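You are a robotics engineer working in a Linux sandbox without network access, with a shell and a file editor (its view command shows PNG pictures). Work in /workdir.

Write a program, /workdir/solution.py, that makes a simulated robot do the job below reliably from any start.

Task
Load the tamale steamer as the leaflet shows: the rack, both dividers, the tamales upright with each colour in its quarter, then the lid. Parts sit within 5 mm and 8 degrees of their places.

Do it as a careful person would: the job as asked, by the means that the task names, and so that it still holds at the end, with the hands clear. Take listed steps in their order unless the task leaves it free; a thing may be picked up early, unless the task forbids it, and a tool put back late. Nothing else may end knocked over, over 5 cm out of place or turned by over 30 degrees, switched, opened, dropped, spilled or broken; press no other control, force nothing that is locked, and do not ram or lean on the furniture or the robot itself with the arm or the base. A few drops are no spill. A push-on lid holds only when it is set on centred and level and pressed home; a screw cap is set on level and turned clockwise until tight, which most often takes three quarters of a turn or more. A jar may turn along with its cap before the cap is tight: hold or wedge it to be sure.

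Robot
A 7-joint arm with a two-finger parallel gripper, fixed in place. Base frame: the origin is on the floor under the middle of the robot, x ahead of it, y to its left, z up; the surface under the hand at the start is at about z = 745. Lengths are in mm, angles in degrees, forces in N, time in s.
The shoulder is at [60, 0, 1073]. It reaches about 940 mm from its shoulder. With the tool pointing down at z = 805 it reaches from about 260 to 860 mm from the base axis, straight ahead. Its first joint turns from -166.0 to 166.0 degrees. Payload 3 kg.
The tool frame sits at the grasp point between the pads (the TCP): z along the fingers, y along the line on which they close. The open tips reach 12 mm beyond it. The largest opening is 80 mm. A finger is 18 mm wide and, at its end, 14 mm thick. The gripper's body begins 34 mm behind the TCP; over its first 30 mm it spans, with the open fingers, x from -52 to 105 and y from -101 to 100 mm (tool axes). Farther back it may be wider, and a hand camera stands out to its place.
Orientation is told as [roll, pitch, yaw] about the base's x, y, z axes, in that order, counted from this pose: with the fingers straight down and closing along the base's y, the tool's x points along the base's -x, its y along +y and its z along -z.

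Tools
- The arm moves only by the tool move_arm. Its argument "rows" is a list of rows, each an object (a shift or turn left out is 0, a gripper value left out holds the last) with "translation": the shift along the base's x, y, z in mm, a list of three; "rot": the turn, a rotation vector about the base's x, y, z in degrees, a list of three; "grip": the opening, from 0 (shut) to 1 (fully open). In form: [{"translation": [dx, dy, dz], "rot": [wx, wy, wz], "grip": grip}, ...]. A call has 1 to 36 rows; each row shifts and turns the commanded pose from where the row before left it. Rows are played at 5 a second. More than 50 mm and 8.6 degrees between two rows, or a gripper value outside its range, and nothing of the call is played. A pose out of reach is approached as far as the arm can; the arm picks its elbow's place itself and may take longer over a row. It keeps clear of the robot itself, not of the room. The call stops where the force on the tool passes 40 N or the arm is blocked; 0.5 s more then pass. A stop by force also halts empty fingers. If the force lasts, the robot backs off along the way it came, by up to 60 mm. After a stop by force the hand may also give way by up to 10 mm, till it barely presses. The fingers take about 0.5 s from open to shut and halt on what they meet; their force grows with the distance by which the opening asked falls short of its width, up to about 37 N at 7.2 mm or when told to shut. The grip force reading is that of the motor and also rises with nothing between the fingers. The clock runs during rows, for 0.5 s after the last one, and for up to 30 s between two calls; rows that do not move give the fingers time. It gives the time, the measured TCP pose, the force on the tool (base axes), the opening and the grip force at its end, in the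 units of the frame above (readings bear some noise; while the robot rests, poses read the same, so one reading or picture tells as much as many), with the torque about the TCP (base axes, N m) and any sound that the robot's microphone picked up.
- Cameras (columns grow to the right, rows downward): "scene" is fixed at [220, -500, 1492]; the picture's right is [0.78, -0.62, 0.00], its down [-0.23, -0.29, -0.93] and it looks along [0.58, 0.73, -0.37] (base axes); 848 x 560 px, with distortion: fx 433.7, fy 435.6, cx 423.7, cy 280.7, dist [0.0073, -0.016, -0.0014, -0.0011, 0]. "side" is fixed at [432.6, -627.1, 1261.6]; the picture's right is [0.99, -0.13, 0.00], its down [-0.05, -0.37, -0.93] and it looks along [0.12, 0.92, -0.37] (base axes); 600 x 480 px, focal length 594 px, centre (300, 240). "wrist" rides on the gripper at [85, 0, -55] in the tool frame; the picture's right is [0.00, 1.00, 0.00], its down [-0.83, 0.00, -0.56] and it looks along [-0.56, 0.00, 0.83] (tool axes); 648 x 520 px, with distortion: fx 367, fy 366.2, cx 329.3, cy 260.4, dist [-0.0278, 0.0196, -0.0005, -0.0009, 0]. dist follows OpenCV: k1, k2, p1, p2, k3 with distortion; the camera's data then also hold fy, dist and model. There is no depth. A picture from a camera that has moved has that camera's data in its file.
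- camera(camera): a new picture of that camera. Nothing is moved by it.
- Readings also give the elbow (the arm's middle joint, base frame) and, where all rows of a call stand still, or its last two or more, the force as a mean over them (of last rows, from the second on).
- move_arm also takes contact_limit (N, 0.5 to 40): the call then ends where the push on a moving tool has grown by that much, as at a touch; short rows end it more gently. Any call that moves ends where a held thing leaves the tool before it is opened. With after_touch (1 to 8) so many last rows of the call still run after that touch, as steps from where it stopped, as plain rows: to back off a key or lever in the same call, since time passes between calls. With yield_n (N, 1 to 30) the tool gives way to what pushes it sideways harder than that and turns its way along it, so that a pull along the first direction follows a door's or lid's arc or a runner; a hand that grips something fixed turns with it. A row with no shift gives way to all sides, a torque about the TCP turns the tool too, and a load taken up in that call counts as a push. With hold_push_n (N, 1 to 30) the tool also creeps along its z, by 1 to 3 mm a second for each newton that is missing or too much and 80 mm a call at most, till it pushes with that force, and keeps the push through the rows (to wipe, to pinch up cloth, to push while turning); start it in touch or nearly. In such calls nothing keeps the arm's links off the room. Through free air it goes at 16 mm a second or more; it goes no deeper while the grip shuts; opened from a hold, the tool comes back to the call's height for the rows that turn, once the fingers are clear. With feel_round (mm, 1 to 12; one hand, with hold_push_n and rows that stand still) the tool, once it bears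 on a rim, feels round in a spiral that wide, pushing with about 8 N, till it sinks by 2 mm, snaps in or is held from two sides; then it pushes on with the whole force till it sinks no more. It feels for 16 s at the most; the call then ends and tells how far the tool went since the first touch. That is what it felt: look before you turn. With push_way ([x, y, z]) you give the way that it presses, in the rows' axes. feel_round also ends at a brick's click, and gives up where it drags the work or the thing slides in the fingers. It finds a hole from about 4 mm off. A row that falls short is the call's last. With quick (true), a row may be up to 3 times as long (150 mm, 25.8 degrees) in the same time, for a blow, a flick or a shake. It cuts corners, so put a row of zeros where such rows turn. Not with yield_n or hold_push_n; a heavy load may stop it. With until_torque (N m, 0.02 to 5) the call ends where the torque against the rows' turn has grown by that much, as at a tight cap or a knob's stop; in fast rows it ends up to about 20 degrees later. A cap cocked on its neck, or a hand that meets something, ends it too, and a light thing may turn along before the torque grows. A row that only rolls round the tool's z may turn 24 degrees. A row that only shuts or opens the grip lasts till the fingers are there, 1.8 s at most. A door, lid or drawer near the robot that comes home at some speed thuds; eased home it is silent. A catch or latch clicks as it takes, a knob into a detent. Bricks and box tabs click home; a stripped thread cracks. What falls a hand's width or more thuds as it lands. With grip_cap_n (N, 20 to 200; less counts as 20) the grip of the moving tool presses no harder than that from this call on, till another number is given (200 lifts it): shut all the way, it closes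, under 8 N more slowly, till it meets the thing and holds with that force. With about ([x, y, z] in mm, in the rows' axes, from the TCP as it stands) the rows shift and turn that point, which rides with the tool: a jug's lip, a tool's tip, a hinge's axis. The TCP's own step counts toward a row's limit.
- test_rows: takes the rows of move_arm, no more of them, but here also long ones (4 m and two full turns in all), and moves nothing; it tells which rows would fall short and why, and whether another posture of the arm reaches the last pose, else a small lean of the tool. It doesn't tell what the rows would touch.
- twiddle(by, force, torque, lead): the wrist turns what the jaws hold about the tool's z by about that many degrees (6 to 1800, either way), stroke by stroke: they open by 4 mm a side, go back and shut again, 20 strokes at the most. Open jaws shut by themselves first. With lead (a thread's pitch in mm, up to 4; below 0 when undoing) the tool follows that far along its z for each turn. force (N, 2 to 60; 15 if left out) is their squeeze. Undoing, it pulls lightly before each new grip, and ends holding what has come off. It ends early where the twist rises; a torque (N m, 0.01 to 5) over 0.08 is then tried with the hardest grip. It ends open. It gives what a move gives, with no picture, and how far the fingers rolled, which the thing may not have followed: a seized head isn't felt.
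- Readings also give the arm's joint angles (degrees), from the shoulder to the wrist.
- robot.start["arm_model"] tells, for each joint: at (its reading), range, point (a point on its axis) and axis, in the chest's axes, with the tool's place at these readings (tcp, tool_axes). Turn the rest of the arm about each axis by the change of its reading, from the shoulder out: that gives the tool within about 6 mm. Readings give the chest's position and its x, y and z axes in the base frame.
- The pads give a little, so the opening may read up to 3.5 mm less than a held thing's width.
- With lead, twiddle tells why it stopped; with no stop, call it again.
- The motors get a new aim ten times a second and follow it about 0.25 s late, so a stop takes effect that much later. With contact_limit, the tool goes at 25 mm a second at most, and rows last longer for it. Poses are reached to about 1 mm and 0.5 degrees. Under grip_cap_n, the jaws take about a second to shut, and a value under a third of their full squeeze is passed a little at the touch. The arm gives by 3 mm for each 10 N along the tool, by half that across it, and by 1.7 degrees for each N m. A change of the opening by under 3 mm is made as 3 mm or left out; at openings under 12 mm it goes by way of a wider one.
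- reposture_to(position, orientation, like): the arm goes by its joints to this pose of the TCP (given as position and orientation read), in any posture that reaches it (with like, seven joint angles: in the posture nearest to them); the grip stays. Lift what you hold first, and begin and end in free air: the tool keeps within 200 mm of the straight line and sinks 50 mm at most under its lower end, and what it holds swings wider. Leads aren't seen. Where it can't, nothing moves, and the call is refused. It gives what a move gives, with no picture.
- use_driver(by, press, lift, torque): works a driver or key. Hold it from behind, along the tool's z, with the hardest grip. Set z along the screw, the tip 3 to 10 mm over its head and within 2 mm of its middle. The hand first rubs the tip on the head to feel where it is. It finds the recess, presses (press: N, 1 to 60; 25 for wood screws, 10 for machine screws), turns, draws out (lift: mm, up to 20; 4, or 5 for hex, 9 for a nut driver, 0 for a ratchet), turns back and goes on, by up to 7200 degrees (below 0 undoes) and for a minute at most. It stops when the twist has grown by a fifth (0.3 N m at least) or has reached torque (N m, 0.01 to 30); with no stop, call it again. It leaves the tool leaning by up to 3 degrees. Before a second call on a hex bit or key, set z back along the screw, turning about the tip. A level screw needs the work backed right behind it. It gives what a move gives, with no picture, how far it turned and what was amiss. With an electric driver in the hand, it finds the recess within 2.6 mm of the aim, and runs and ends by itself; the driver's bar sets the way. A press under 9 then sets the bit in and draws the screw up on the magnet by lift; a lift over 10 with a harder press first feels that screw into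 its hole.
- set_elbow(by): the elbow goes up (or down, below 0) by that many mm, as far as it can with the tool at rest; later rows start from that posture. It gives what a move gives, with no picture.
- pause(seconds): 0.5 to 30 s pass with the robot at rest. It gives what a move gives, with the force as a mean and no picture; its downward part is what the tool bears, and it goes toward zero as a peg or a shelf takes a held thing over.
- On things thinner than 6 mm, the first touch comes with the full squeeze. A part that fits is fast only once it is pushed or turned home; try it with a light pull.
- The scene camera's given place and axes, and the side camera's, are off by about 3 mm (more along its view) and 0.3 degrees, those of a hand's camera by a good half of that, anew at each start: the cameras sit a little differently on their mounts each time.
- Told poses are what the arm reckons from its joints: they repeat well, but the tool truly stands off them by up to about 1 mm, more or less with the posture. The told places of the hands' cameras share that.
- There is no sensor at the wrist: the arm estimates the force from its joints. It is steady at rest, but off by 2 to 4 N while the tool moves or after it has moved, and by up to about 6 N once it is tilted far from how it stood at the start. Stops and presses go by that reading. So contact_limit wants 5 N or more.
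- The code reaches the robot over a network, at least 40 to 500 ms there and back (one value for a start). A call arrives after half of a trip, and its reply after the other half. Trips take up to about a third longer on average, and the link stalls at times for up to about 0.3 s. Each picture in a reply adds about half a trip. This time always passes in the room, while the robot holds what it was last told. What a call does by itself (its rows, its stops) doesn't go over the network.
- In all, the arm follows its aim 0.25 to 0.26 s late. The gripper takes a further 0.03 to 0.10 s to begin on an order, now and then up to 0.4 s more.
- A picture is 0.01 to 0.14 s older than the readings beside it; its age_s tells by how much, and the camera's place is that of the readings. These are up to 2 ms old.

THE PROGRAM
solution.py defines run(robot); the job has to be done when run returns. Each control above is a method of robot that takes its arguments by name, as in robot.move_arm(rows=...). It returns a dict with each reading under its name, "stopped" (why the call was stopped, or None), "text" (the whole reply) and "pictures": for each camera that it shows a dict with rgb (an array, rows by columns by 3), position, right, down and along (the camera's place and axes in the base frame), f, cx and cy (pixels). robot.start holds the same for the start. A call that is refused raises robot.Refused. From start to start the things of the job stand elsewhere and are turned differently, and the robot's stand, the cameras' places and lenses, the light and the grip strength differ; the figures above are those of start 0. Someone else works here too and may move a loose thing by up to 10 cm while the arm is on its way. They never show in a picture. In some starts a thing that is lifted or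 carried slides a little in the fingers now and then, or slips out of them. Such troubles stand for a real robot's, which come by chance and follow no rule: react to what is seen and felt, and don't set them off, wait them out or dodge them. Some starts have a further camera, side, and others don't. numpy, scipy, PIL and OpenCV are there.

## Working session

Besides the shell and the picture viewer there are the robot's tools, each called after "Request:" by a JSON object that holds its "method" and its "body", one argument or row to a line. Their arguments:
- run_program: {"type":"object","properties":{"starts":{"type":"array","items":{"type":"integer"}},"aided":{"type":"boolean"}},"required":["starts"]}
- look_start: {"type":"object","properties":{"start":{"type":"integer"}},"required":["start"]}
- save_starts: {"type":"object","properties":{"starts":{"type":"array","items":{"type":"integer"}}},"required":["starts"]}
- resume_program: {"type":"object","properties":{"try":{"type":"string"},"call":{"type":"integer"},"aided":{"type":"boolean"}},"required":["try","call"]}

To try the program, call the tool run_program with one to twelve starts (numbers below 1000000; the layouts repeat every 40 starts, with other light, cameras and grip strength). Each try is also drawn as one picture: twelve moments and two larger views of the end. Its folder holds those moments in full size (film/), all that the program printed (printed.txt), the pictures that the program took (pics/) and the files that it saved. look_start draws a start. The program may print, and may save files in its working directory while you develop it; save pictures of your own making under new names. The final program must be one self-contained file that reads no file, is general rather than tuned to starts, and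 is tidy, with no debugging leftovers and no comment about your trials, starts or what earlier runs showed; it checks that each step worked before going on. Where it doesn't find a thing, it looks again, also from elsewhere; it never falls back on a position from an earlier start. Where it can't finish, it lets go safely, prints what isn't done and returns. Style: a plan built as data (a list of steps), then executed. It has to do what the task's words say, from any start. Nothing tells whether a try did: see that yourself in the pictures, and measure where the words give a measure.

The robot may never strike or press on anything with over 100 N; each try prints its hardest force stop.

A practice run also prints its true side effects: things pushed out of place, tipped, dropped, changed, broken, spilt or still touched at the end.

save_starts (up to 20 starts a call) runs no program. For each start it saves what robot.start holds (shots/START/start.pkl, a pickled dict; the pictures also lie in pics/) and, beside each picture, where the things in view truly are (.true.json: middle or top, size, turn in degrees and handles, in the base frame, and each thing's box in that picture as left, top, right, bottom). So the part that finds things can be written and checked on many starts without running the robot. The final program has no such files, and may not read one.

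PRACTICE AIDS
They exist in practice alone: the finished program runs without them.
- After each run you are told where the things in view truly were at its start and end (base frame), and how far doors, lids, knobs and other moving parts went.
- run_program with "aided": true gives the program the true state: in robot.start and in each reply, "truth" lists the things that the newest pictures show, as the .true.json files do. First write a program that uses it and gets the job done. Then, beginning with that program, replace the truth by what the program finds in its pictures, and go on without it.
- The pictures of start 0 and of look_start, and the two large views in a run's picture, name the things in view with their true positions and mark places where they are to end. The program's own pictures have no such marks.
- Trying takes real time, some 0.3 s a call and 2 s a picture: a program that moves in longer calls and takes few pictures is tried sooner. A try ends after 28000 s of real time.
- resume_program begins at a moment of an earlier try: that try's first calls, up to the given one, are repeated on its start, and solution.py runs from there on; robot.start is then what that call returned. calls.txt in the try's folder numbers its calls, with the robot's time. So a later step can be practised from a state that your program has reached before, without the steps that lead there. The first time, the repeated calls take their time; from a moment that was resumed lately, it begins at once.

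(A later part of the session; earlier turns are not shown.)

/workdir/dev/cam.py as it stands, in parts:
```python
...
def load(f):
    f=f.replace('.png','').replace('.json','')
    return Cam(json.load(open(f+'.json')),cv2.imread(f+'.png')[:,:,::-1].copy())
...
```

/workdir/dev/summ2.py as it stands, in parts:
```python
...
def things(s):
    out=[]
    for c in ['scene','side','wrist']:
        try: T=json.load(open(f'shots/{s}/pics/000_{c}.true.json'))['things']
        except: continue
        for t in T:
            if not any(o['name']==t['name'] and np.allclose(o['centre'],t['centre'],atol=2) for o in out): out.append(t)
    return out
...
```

```bash
cd /workdir && cat dev/tile.py dev/summ2.py; for s in 10 3 20 22; do ls runs/010_start$s/pics | head -50 | tr '\n' ' '; echo; python3 -c "
import json
L=json.load(open('runs/010_start$s/log.json'))
print([l['tag'] for l in L])"; done; ls runs/009_start21/pics | tr '\n' ' '
```

```text
import sys, cv2, numpy as np
out=sys.argv[1]; n=int(sys.argv[2]); sc=float(sys.argv[3]); fs=sys.argv[4:]
ims=[cv2.resize(cv2.imread(f),None,fx=sc,fy=sc,interpolation=cv2.INTER_CUBIC if sc>1 else cv2.INTER_AREA) for f in fs]
for i,f in zip(ims,fs): cv2.putText(i,f.split('/')[-1][:-4],(5,18),0,0.55,(0,255,255),2)
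h=max(i.shape[0] for i in ims); w=max(i.shape[1] for i in ims)
ims=[cv2.copyMakeBorder(i,0,h-i.shape[0],0,w-i.shape[1],0) for i in ims]
while len(ims)%n: ims.append(np.zeros_like(ims[0]))
cv2.imwrite(out,np.vstack([np.hstack(ims[i:i+n]) for i in range(0,len(ims),n)]))
import pickle, json, numpy as np
def things(s):
    out=[]
    for c in ['scene','side','wrist']:
        try: T=json.load(open(f'shots/{s}/pics/000_{c}.true.json'))['things']
        except: continue
        for t in T:
            if not any(o['name']==t['name'] and np.allclose(o['centre'],t['centre'],atol=2) for o in out): out.append(t)
    return out
if __name__=='__main__':
  for s in range(40):
    T=things(s)
    g=lambda n:[t for t in T if n in t['name']]
    ld=g('lower')[0]; a=np.radians(ld['yaw']); R=np.array([[np.cos(a),np.sin(a)],[-np.sin(a),np.cos(a)]])
    o=np.array(ld['centre'][:2])+R.T@np.array([335,-75])
    L=lambda t:tuple(int(x) for x in np.round(R@(np.array(t['centre'][:2])-o)))
    Y=lambda t:int((t['yaw']-ld['yaw']+180)%360-180)
    far=max(np.hypot(t['centre'][0]-60,t['centre'][1]) for t in T if 'leaf' not in t['name'])
    print(s,'yaw',int(ld['yaw']),'o',o.round().astype(int),'pot',L(g('pot')[0]),Y(g('pot')[0]),'rack',L(g('rack')[0]),g('rack')[0]['tilt'],'lid',L(g('lid')[0]),g('lid')[0]['tilt'],'up',L(g('upper')[0]),Y(g('upper')[0]),'leaf',[(L(t),Y(t)) for t in g('leaf')],'far',int(far),
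      'n',len(g('frozen')),'odd',[(t['name'].split()[1],L(t),t['tilt'],t['foot_top_z']) for t in g('frozen') if t['tilt']>0])
000_scene.json 000_scene.png 000_side.json 000_side.png 000_wrist.json 000_wrist.png 008_wrist.json 008_wrist.png 010_wrist.json 010_wrist.png 013_wrist.json 013_wrist.png 015_wrist.json 015_wrist.png 019_wrist.json 019_wrist.png 021_wrist.json 021_wrist.png 024_wrist.json 024_wrist.png 028_wrist.json 028_wrist.png 032_wrist.json 032_wrist.png 
['survey', 'survey', 'survey', 'lid', 'pot', 'rack', 'rack', 'rack', 'div']
000_scene.json 000_scene.png 000_side.json 000_side.png 000_wrist.json 000_wrist.png 004_wrist.json 004_wrist.png 006_wrist.json 006_wrist.png 009_wrist.json 009_wrist.png 011_wrist.json 011_wrist.png 014_wrist.json 014_wrist.png 017_wrist.json 017_wrist.png 021_wrist.json 021_wrist.png 024_wrist.json 024_wrist.png 026_wrist.json 026_wrist.png 030_wrist.json 030_wrist.png 034_wrist.json 034_wrist.png 
['survey', 'survey', 'survey', 'over', 'lying', 'lid', 'pot', 'rack', 'rack', 'rack', 'div']
000_scene.json 000_scene.png 000_side.json 000_side.png 000_wrist.json 000_wrist.png 003_wrist.json 003_wrist.png 006_wrist.json 006_wrist.png 008_wrist.json 008_wrist.png 011_wrist.json 011_wrist.png 013_wrist.json 013_wrist.png 017_wrist.json 017_wrist.png 019_wrist.json 019_wrist.png 023_wrist.json 023_wrist.png 026_wrist.json 026_wrist.png 029_wrist.json 029_wrist.png 031_wrist.json 031_wrist.png 035_wrist.json 035_wrist.png 039_wrist.json 039_wrist.png 
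['survey', 'survey', 'survey', 'over', 'lying', 'over', 'lying', 'lid', 'pot', 'rack', 'rack', 'rack', 'div']
000_scene.json 000_scene.png 000_side.json 000_side.png 000_wrist.json 000_wrist.png 003_wrist.json 003_wrist.png 006_wrist.json 006_wrist.png 008_wrist.json 008_wrist.png 010_wrist.json 010_wrist.png 013_wrist.json 013_wrist.png 016_wrist.json 016_wrist.png 019_wrist.json 019_wrist.png 023_wrist.json 023_wrist.png 027_wrist.json 027_wrist.png 029_wrist.json 029_wrist.png 032_wrist.json 032_wrist.png 036_wrist.json 036_wrist.png 040_wrist.json 040_wrist.png 
['survey', 'survey', 'survey', 'over', 'lying', 'over', 'lying', 'lid', 'pot', 'rack', 'rack', 'rack', 'div']
031_wrist.json 031_wrist.png 032_scene.json 032_scene.png 033_side.json 033_side.png 043_wrist.json 043_wrist.png 048_wrist.json 048_wrist.png 052_wrist.json 052_wrist.png 062_wrist.json 062_wrist.png 068_wrist.json 068_wrist.png 071_wrist.json 071_wrist.png 081_wrist.json 081_wrist.png 092_wrist.json 092_wrist.png 102_wrist.json 102_wrist.png 113_wrist.json 113_wrist.png 122_wrist.json 122_wrist.png 133_wrist.json 133_wrist.png 142_wrist.json 142_wrist.png 152_wrist.json 152_wrist.png 161_wrist.json 161_wrist.png 171_wrist.json 171_wrist.png 180_wrist.json 180_wrist.png 190_wrist.json 190_wrist.png 199_wrist.json 199_wrist.png 209_wrist.json 209_wrist.png 218_wrist.json 218_wrist.png 228_wrist.json 228_wrist.png 229_wrist.json 229_wrist.png 237_wrist.json 237_wrist.png 244_wrist.json 244_wrist.png 
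```

```bash
cd /workdir && python3 dev/tile.py /tmp/a.png 3 0.9 $(ls runs/010_start20/pics/*wrist.png | head -12) && python3 -c "
import json
L=json.load(open('runs/010_start20/log.json'))
for t in L[1]['truth']: print(t)"
```

```text
{'name': 'small tamale pot', 'centre': [463.0, 281.0, 821.0], 'size': [182.0, 253.0, 135.0], 'yaw': -61.0, 'tilt': 0, 'foot_top_z': [754.0, 889.0]}
{'name': 'steamer rack', 'centre': [131.0, 476.0, 786.0], 'size': [169.0, 169.0, 72.0], 'yaw': -23.0, 'tilt': 4, 'foot_top_z': [742.0, 829.0]}
{'name': 'lower divider', 'centre': [313.0, 605.0, 799.0], 'size': [166.0, 2.0, 90.0], 'yaw': -46.0, 'tilt': 0, 'foot_top_z': [754.0, 844.0]}
{'name': 'upper divider', 'centre': [349.0, 639.0, 799.0], 'size': [166.0, 2.0, 90.0], 'yaw': -46.0, 'tilt': 0, 'foot_top_z': [754.0, 844.0]}
{'name': 'frozen green tamale', 'centre': [403.0, 455.0, 804.0], 'size': [38.0, 38.0, 100.0], 'yaw': -46.0, 'tilt': 0, 'foot_top_z': [754.0, 854.0]}
{'name': 'frozen green tamale', 'centre': [580.0, 167.0, 804.0], 'size': [38.0, 38.0, 100.0], 'yaw': -46.0, 'tilt': 0, 'foot_top_z': [754.0, 854.0]}
{'name': 'frozen red tamale', 'centre': [201.0, 302.0, 764.0], 'size': [38.0, 38.0, 100.0], 'yaw': -45.0, 'tilt': 90, 'foot_top_z': [739.0, 789.0]}
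{'name': 'frozen red tamale', 'centre': [328.0, 503.0, 804.0], 'size': [38.0, 38.0, 100.0], 'yaw': 22.0, 'tilt': 0, 'foot_top_z': [754.0, 854.0]}
{'name': 'frozen pink tamale', 'centre': [706.0, 286.0, 804.0], 'size': [38.0, 38.0, 100.0], 'yaw': 100.0, 'tilt': 0, 'foot_top_z': [754.0, 854.0]}
{'name': 'frozen pink tamale', 'centre': [351.0, 405.0, 804.0], 'size': [38.0, 38.0, 100.0], 'yaw': -46.0, 'tilt': 0, 'foot_top_z': [754.0, 854.0]}
{'name': 'frozen yellow tamale', 'centre': [551.0, 111.0, 804.0], 'size': [38.0, 38.0, 100.0], 'yaw': 11.0, 'tilt': 0, 'foot_top_z': [754.0, 854.0]}
{'name': 'frozen yellow tamale', 'centre': [826.0, 277.0, 763.0], 'size': [38.0, 38.0, 100.0], 'yaw': -45.0, 'tilt': 90, 'foot_top_z': [740.0, 787.0]}
{'name': 'glass steamer lid', 'centre': [690.0, 30.0, 777.0], 'size': [188.0, 188.0, 47.0], 'yaw': -127.0, 'tilt': 0, 'foot_top_z': [754.0, 801.0]}
{'name': 'blue board', 'centre': [491.0, 311.0, 760.0], 'size': [860.0, 300.0, 31.0], 'yaw': -46.0, 'tilt': 0, 'foot_top_z': [745.0, 776.0]}
{'name': 'steamer leaflet', 'centre': [711.0, 592.0, 878.0], 'size': [420.0, 193.0, 265.0], 'yaw': -51.0, 'tilt': 0, 'foot_top_z': [745.0, 1010.0]}
```

View /tmp/a.png

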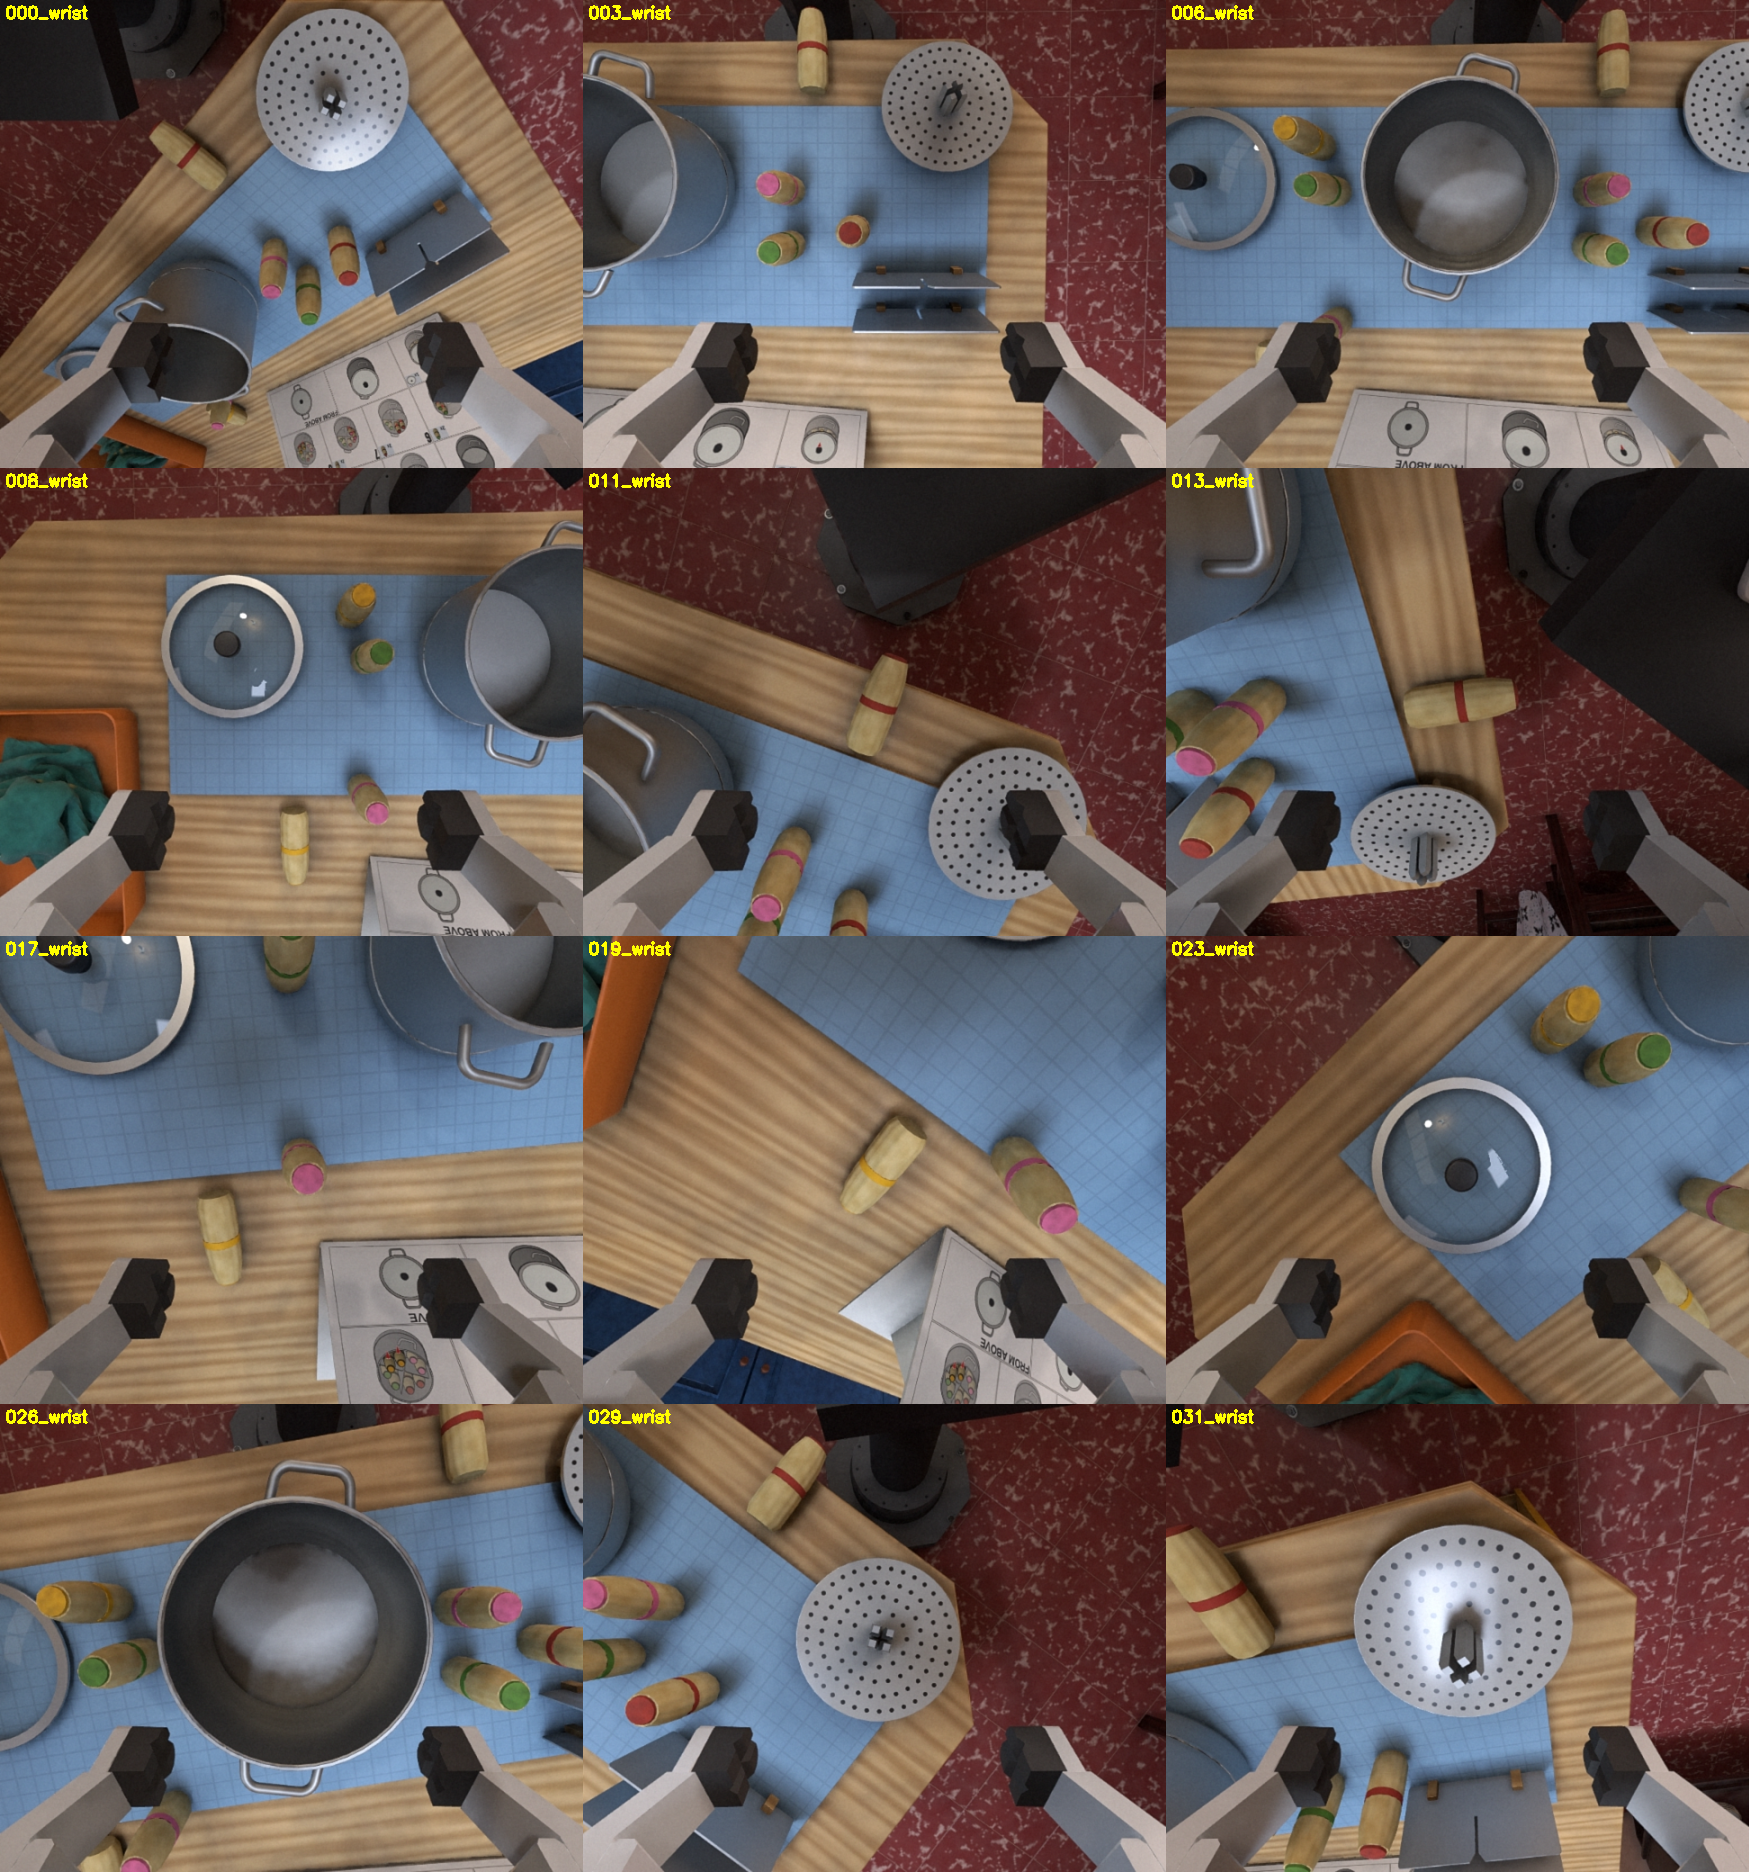

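```bash
cd /workdir && python3 dev/tile.py /tmp/a.png 4 0.7 runs/010_start10/pics/{008,010,021,032}_wrist.png runs/010_start3/pics/{004,011,021,034}_wrist.png runs/010_start22/pics/{003,008,010,040}_wrist.png runs/009_start21/pics/{031,043,062,081}_wrist.png; python3 - <<'E'
import sys; sys.path.insert(0,'dev')
from summ2 import things
import pickle
for s in range(40):
    T=things(s); b=[t for t in T if 'board' in t['name']][0]; p=[t for t in T if 'pot' in t['name']][0]
    st=pickle.load(open(f'shots/{s}/start.pkl','rb'))
    print(s,b['foot_top_z'][0],round(b['yaw']),round((p['yaw']-b['yaw']+180)%360-180),st['chest position'],[round(x) for x in st['position']],st['orientation'][2],end=' | ')
print(st.keys())
E
```

```text
0 745.0 -46 0 [0.1, -0.0, 1073.0] [324, 457, 1072] 0.0 | 1 745.0 -45 3 [0.2, -0.1, 1073.0] [384, 315, 1088] 0.1 | Traceback (most recent call last):
  File "<stdin>", line 5, in <module>
IndexError: list index out of range
```

View /tmp/a.png

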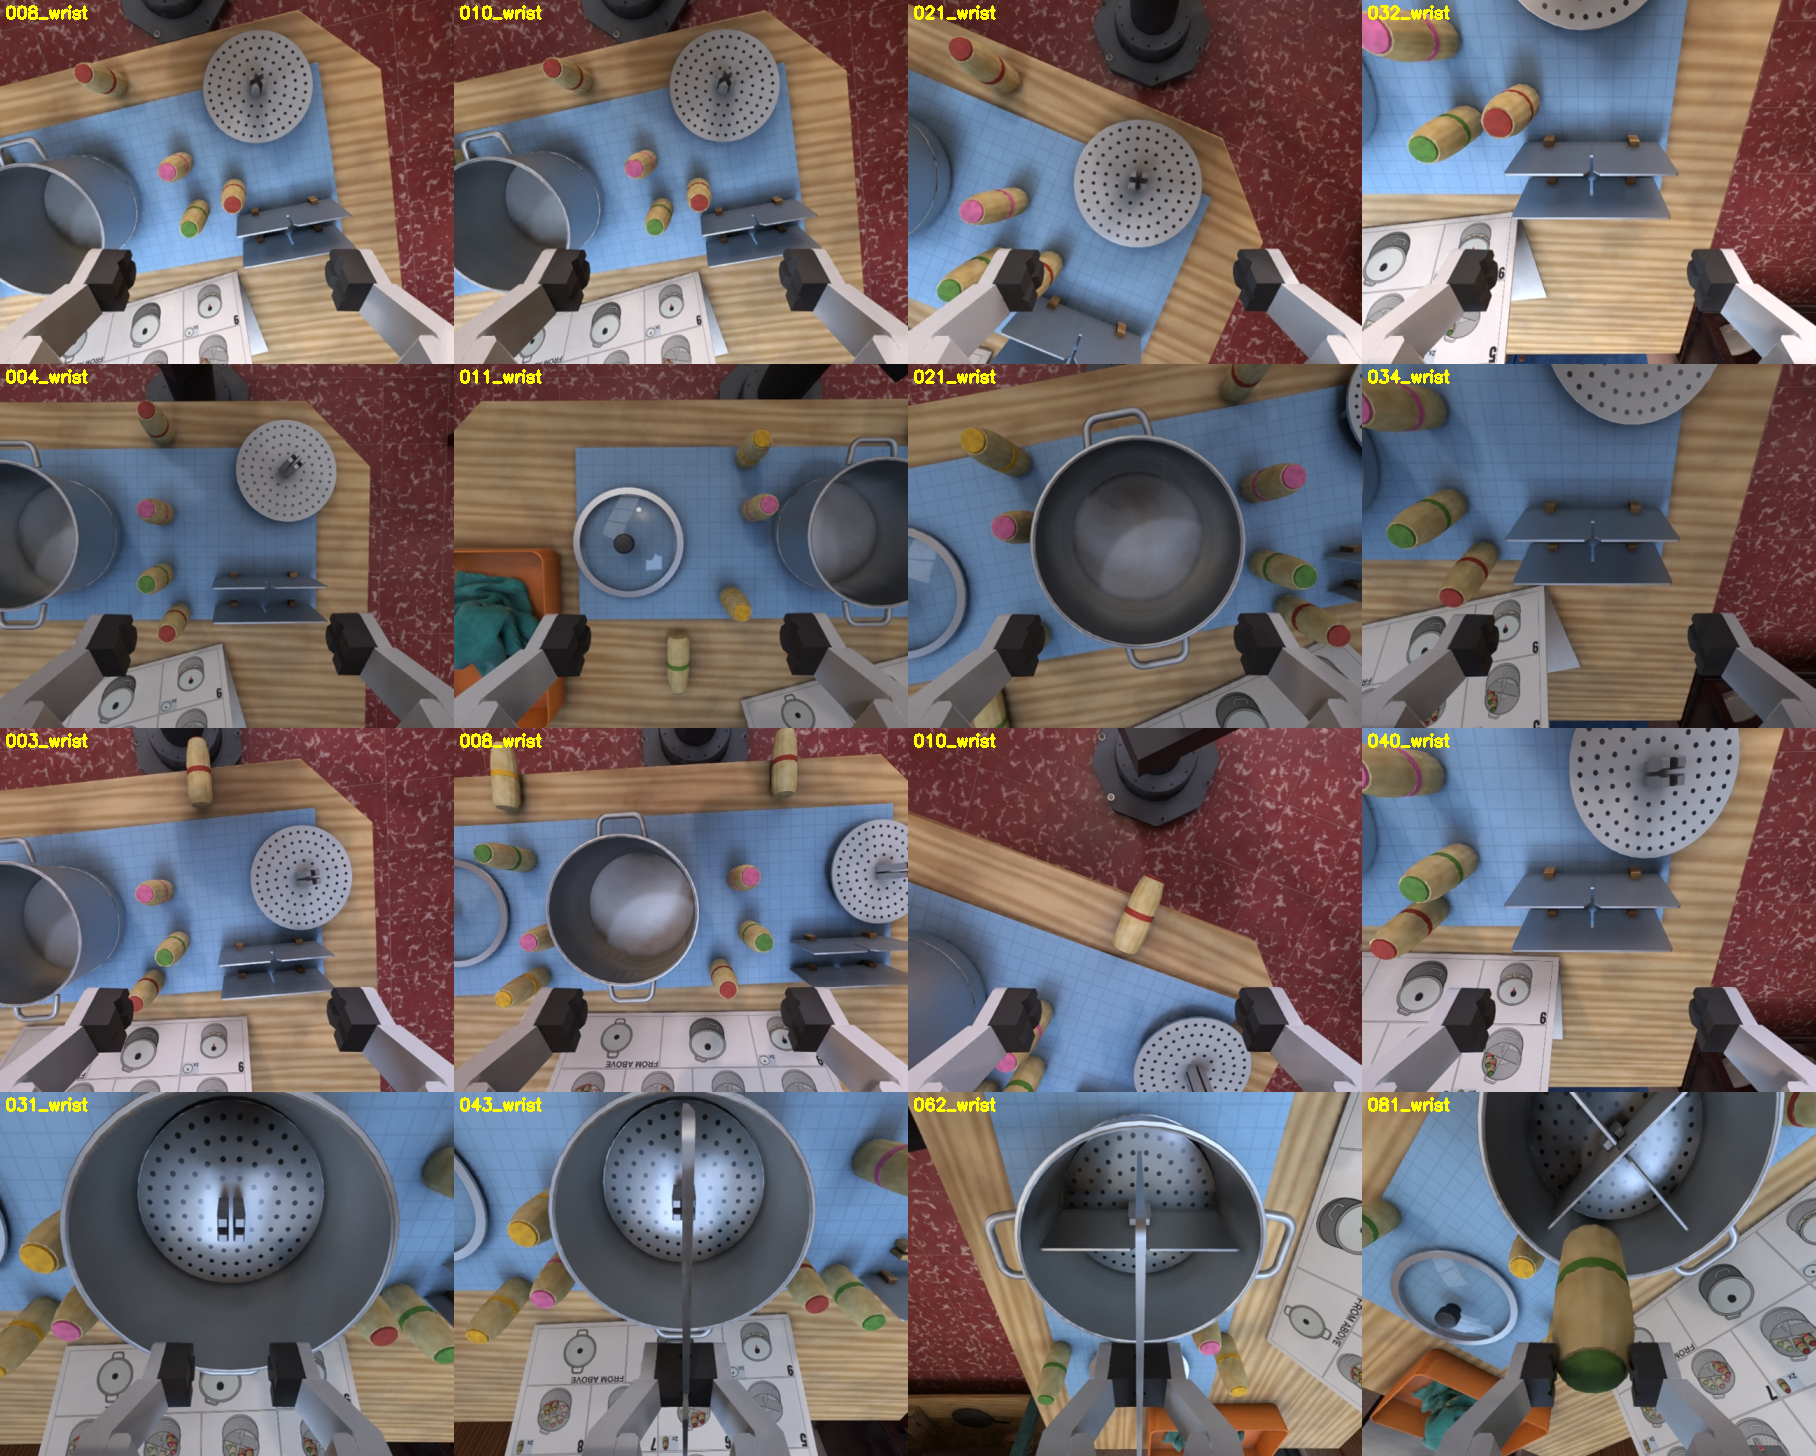

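```bash
cd /workdir && cat runs/010_start10/printed.txt | cut -c1-400 | head; cat runs/010_start22/printed.txt | cut -c1-300|head; head -12 runs/010_start10/calls.txt | cut -c1-300; python3 - <<'E'
import sys; sys.path.insert(0,'dev')
from summ2 import things
import pickle
for s in range(40):
    T=things(s); b=[t for t in T if 'lower' in t['name']][0]; p=[t for t in T if 'pot' in t['name']][0]
    st=pickle.load(open(f'shots/{s}/start.pkl','rb'))
    print(s,p['foot_top_z'][0],round(b['yaw']),round((p['yaw']-b['yaw']+180)%360-180),[round(x) for x in st['position']],round(st['orientation'][2]),end=' | ')
print(st.keys()); print(st['arm_model'])
E
```

```text
790 {'stopped': None, 'text': 'every row is in reach', 'every row is in reach': ''}
800 {'stopped': None, 'text': 'every row is in reach', 'every row is in reach': ''}
805 {'stopped': None, 'text': 'every row is in reach', 'every row is in reach': ''}
810 {'stopped': None, 'text': 'would fall short: row 1 (row 1: the arm is stretched; short by 5.0 mm and 0.0 degrees; no clear posture reaches the last pose from here; it does with the tool turned by [30.0, 0.0, 0.0] degrees about the base axes)', 'would fall short': 'row 1 (row 1: the arm is stretched; short by 5.0 mm and 0.0 degrees; no clear posture reaches the last pose from here; it does with
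830 {'stopped': None, 'text': 'would fall short: row 1 (row 1: the arm is stretched; short by 30.0 mm and 0.0 degrees; no clear posture reaches the last pose from here; it does with the tool turned by [30.0, 0.0, 0.0] degrees about the base axes)', 'would fall short': 'row 1 (row 1: the arm is stretched; short by 30.0 mm and 0.0 degrees; no clear posture reaches the last pose from here; it does wi
1 0.8 s move_arm
2 0.9 s test_rows
3 1.0 s test_rows
4 1.1 s test_rows
5 1.2 s test_rows
6 1.3 s test_rows
7 3.4 s move_arm
8 3.5 s camera
9 4.5 s move_arm
10 4.6 s camera
11 6.4 s move_arm
12 6.5 s camera
0 754.0 -46 0 [324, 457, 1072] 0 | 1 754.0 -45 3 [384, 315, 1088] 0 | 2 754.0 -45 0 [364, 233, 1148] 0 | 3 754.0 -45 0 [504, -48, 1130] 0 | 4 754.0 -45 0 [400, 94, 1146] 0 | 5 754.0 -45 0 [412, 284, 1067] 0 | 6 754.0 -45 0 [348, 357, 1139] 0 | 7 754.0 -90 0 [370, -192, 1052] 0 | 8 754.0 -45 0 [368, 259, 1126] 0 | 9 754.0 -135 -178 [-85, -412, 1080] 0 | 10 754.0 -45 0 [295, 476, 1109] 0 | 11 754.0 -45 177 [370, 329, 1066] 0 | 12 754.0 -45 -1 [481, 60, 1068] 0 | 13 754.0 -45 0 [376, 151, 1117] 0 | 14 754.0 -45 0 [379, 79, 1113] 0 | 15 754.0 -45 0 [288, 381, 1118] 0 | 16 754.0 -44 0 [396, 148, 1072] 0 | 17 754.0 -45 0 [229, 451, 1090] 0 | 18 754.0 -44 0 [402, 80, 1101] 0 | 19 754.0 -45 0 [474, 81, 1100] 0 | 20 754.0 -46 -15 [136, 438, 1106] 0 | 21 754.0 -45 0 [418, 295, 1053] 0 | 22 754.0 -45 0 [202, 433, 1097] 0 | 23 754.0 -45 -179 [268, 454, 1081] 0 | 24 754.0 -46 0 [400, 210, 1088] 0 | 25 754.0 -90 0 [394, 284, 1065] 0 | 26 754.0 -45 11 [353, 296, 1098] 0 | 27 754.0 -45 0 [176, 509, 1104] 0 | 28 754.0 -45 -8 [428, 311, 1124] 0 | 29 754.0 -44 -180 [391, 125, 1071] 0 | 30 754.0 -90 -180 [338, -348, 1112] 0 | 31 754.0 -45 0 [323, 440, 1118] 0 | 32 754.0 -45 0 [554, -47, 1129] 0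 | 33 754.0 -45 0 [208, 506, 1136] 0 | 34 754.0 -45 0 [408, 263, 1042] 0 | 35 754.0 -45 173 [504, 30, 1058] 0 | 36 754.0 -90 -172 [398, 98, 1131] 0 | 37 754.0 -90 0 [390, 130, 1099] 0 | 38 754.0 -45 0 [389, 20, 1126] 0 | 39 754.0 -89 -163 [542, 3, 1114] 0 | dict_keys(['stopped', 'text', 'time_s', 'position', 'orientation', 'force', 'torque', 'finger_gap', 'gripper_force', 'joint angles', 'elbow', 'chest position', 'chest axes', 'pictures', 'arm_model'])
{'at': [0.25, -13.09, 0.11, 126.77, 0.03, 66.35, 0.35], 'range': [[-164.0, 164.0], [-99.0, 99.0], [-164.0, 164.0], [6.0, 174.0], [-164.0, 164.0], [-33.0, 179.0], [-209.0, 119.0]], 'point': [[60.0, 0.0, 0.0], [60.0, 0.0, 0.0], [-11.6, -0.3, 307.8], [68.8, 0.2, 326.5], [453.6, 2.5, 247.8], [453.6, 2.5, 247.8], [541.5, 3.0, 140.8]], 'axis': [[0.0, 0.0, 1.0], [-0.0043, 1.0, 0.0], [-0.2266, -0.001, 0.974], [-0.0061, 1.0, -0.0004], [0.9158, 0.0054, -0.4016], [-0.0059, 1.0, 0.0001], [-0.0004, 0.0001, -1.0]], 'slides': [False, False, False, False, False, False, False], 'tcp': [541.5, 3.1, 40.8], 'tool_axes': [[-1.0, 0.0002, 0.0004], [0.0002, 1.0, 0.0001], [-0.0004, 0.0001, -1.0]]}
```

Request:
{"method": "look_start", "body": {
  "start": 23
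}}

```text
time_s: 0.0
position: [267.7, 454.2, 1080.8]
orientation: [0.1, 0.0, 0.0]
force: [0.0, 0.0, 0.0]
torque: [0.0, 0.0, 0.0]
finger_gap: 80.0
gripper_force: 0.0
joint angles: [65.3, -8.6, 0.1, 127.0, 0.1, 61.5, 65.4]
elbow: [73.9, 31.0, 1398.0]
chest position: [-0.0, -0.0, 1072.9]
chest axes: [[1.0, 0.0, 0.0], [0.0, 1.0, 0.0], [0.0, 0.0, 1.0]]
pictures: runs/011_start23/pics/000_scene.png, runs/011_start23/pics/000_wrist.png, runs/011_start23/pics/000_side.png
```

View /workdir/dev/page.png

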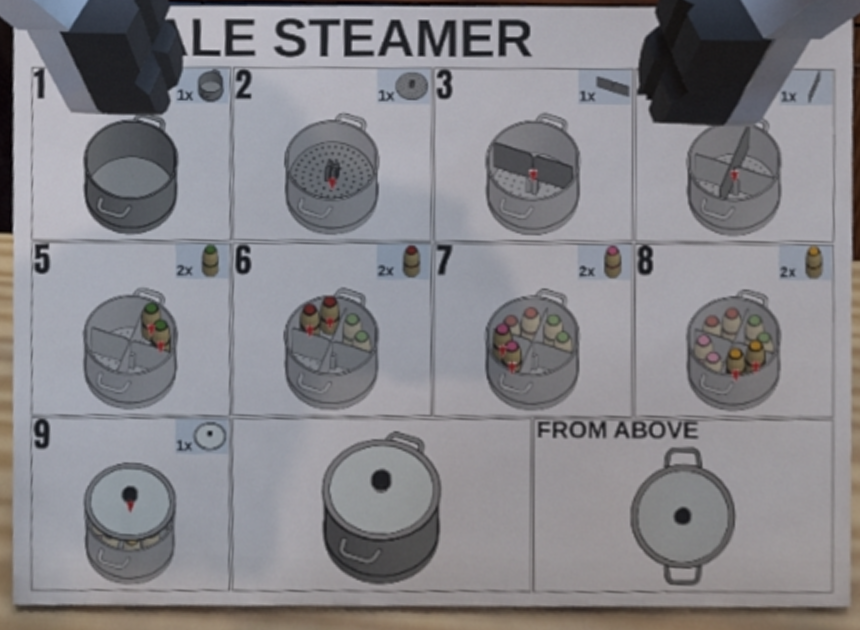

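```bash
cd /workdir && python3 dev/tile.py /tmp/a.png 2 1.2 runs/011_start23/pics/000_{scene,side}.png
```

```text
(no output)
```

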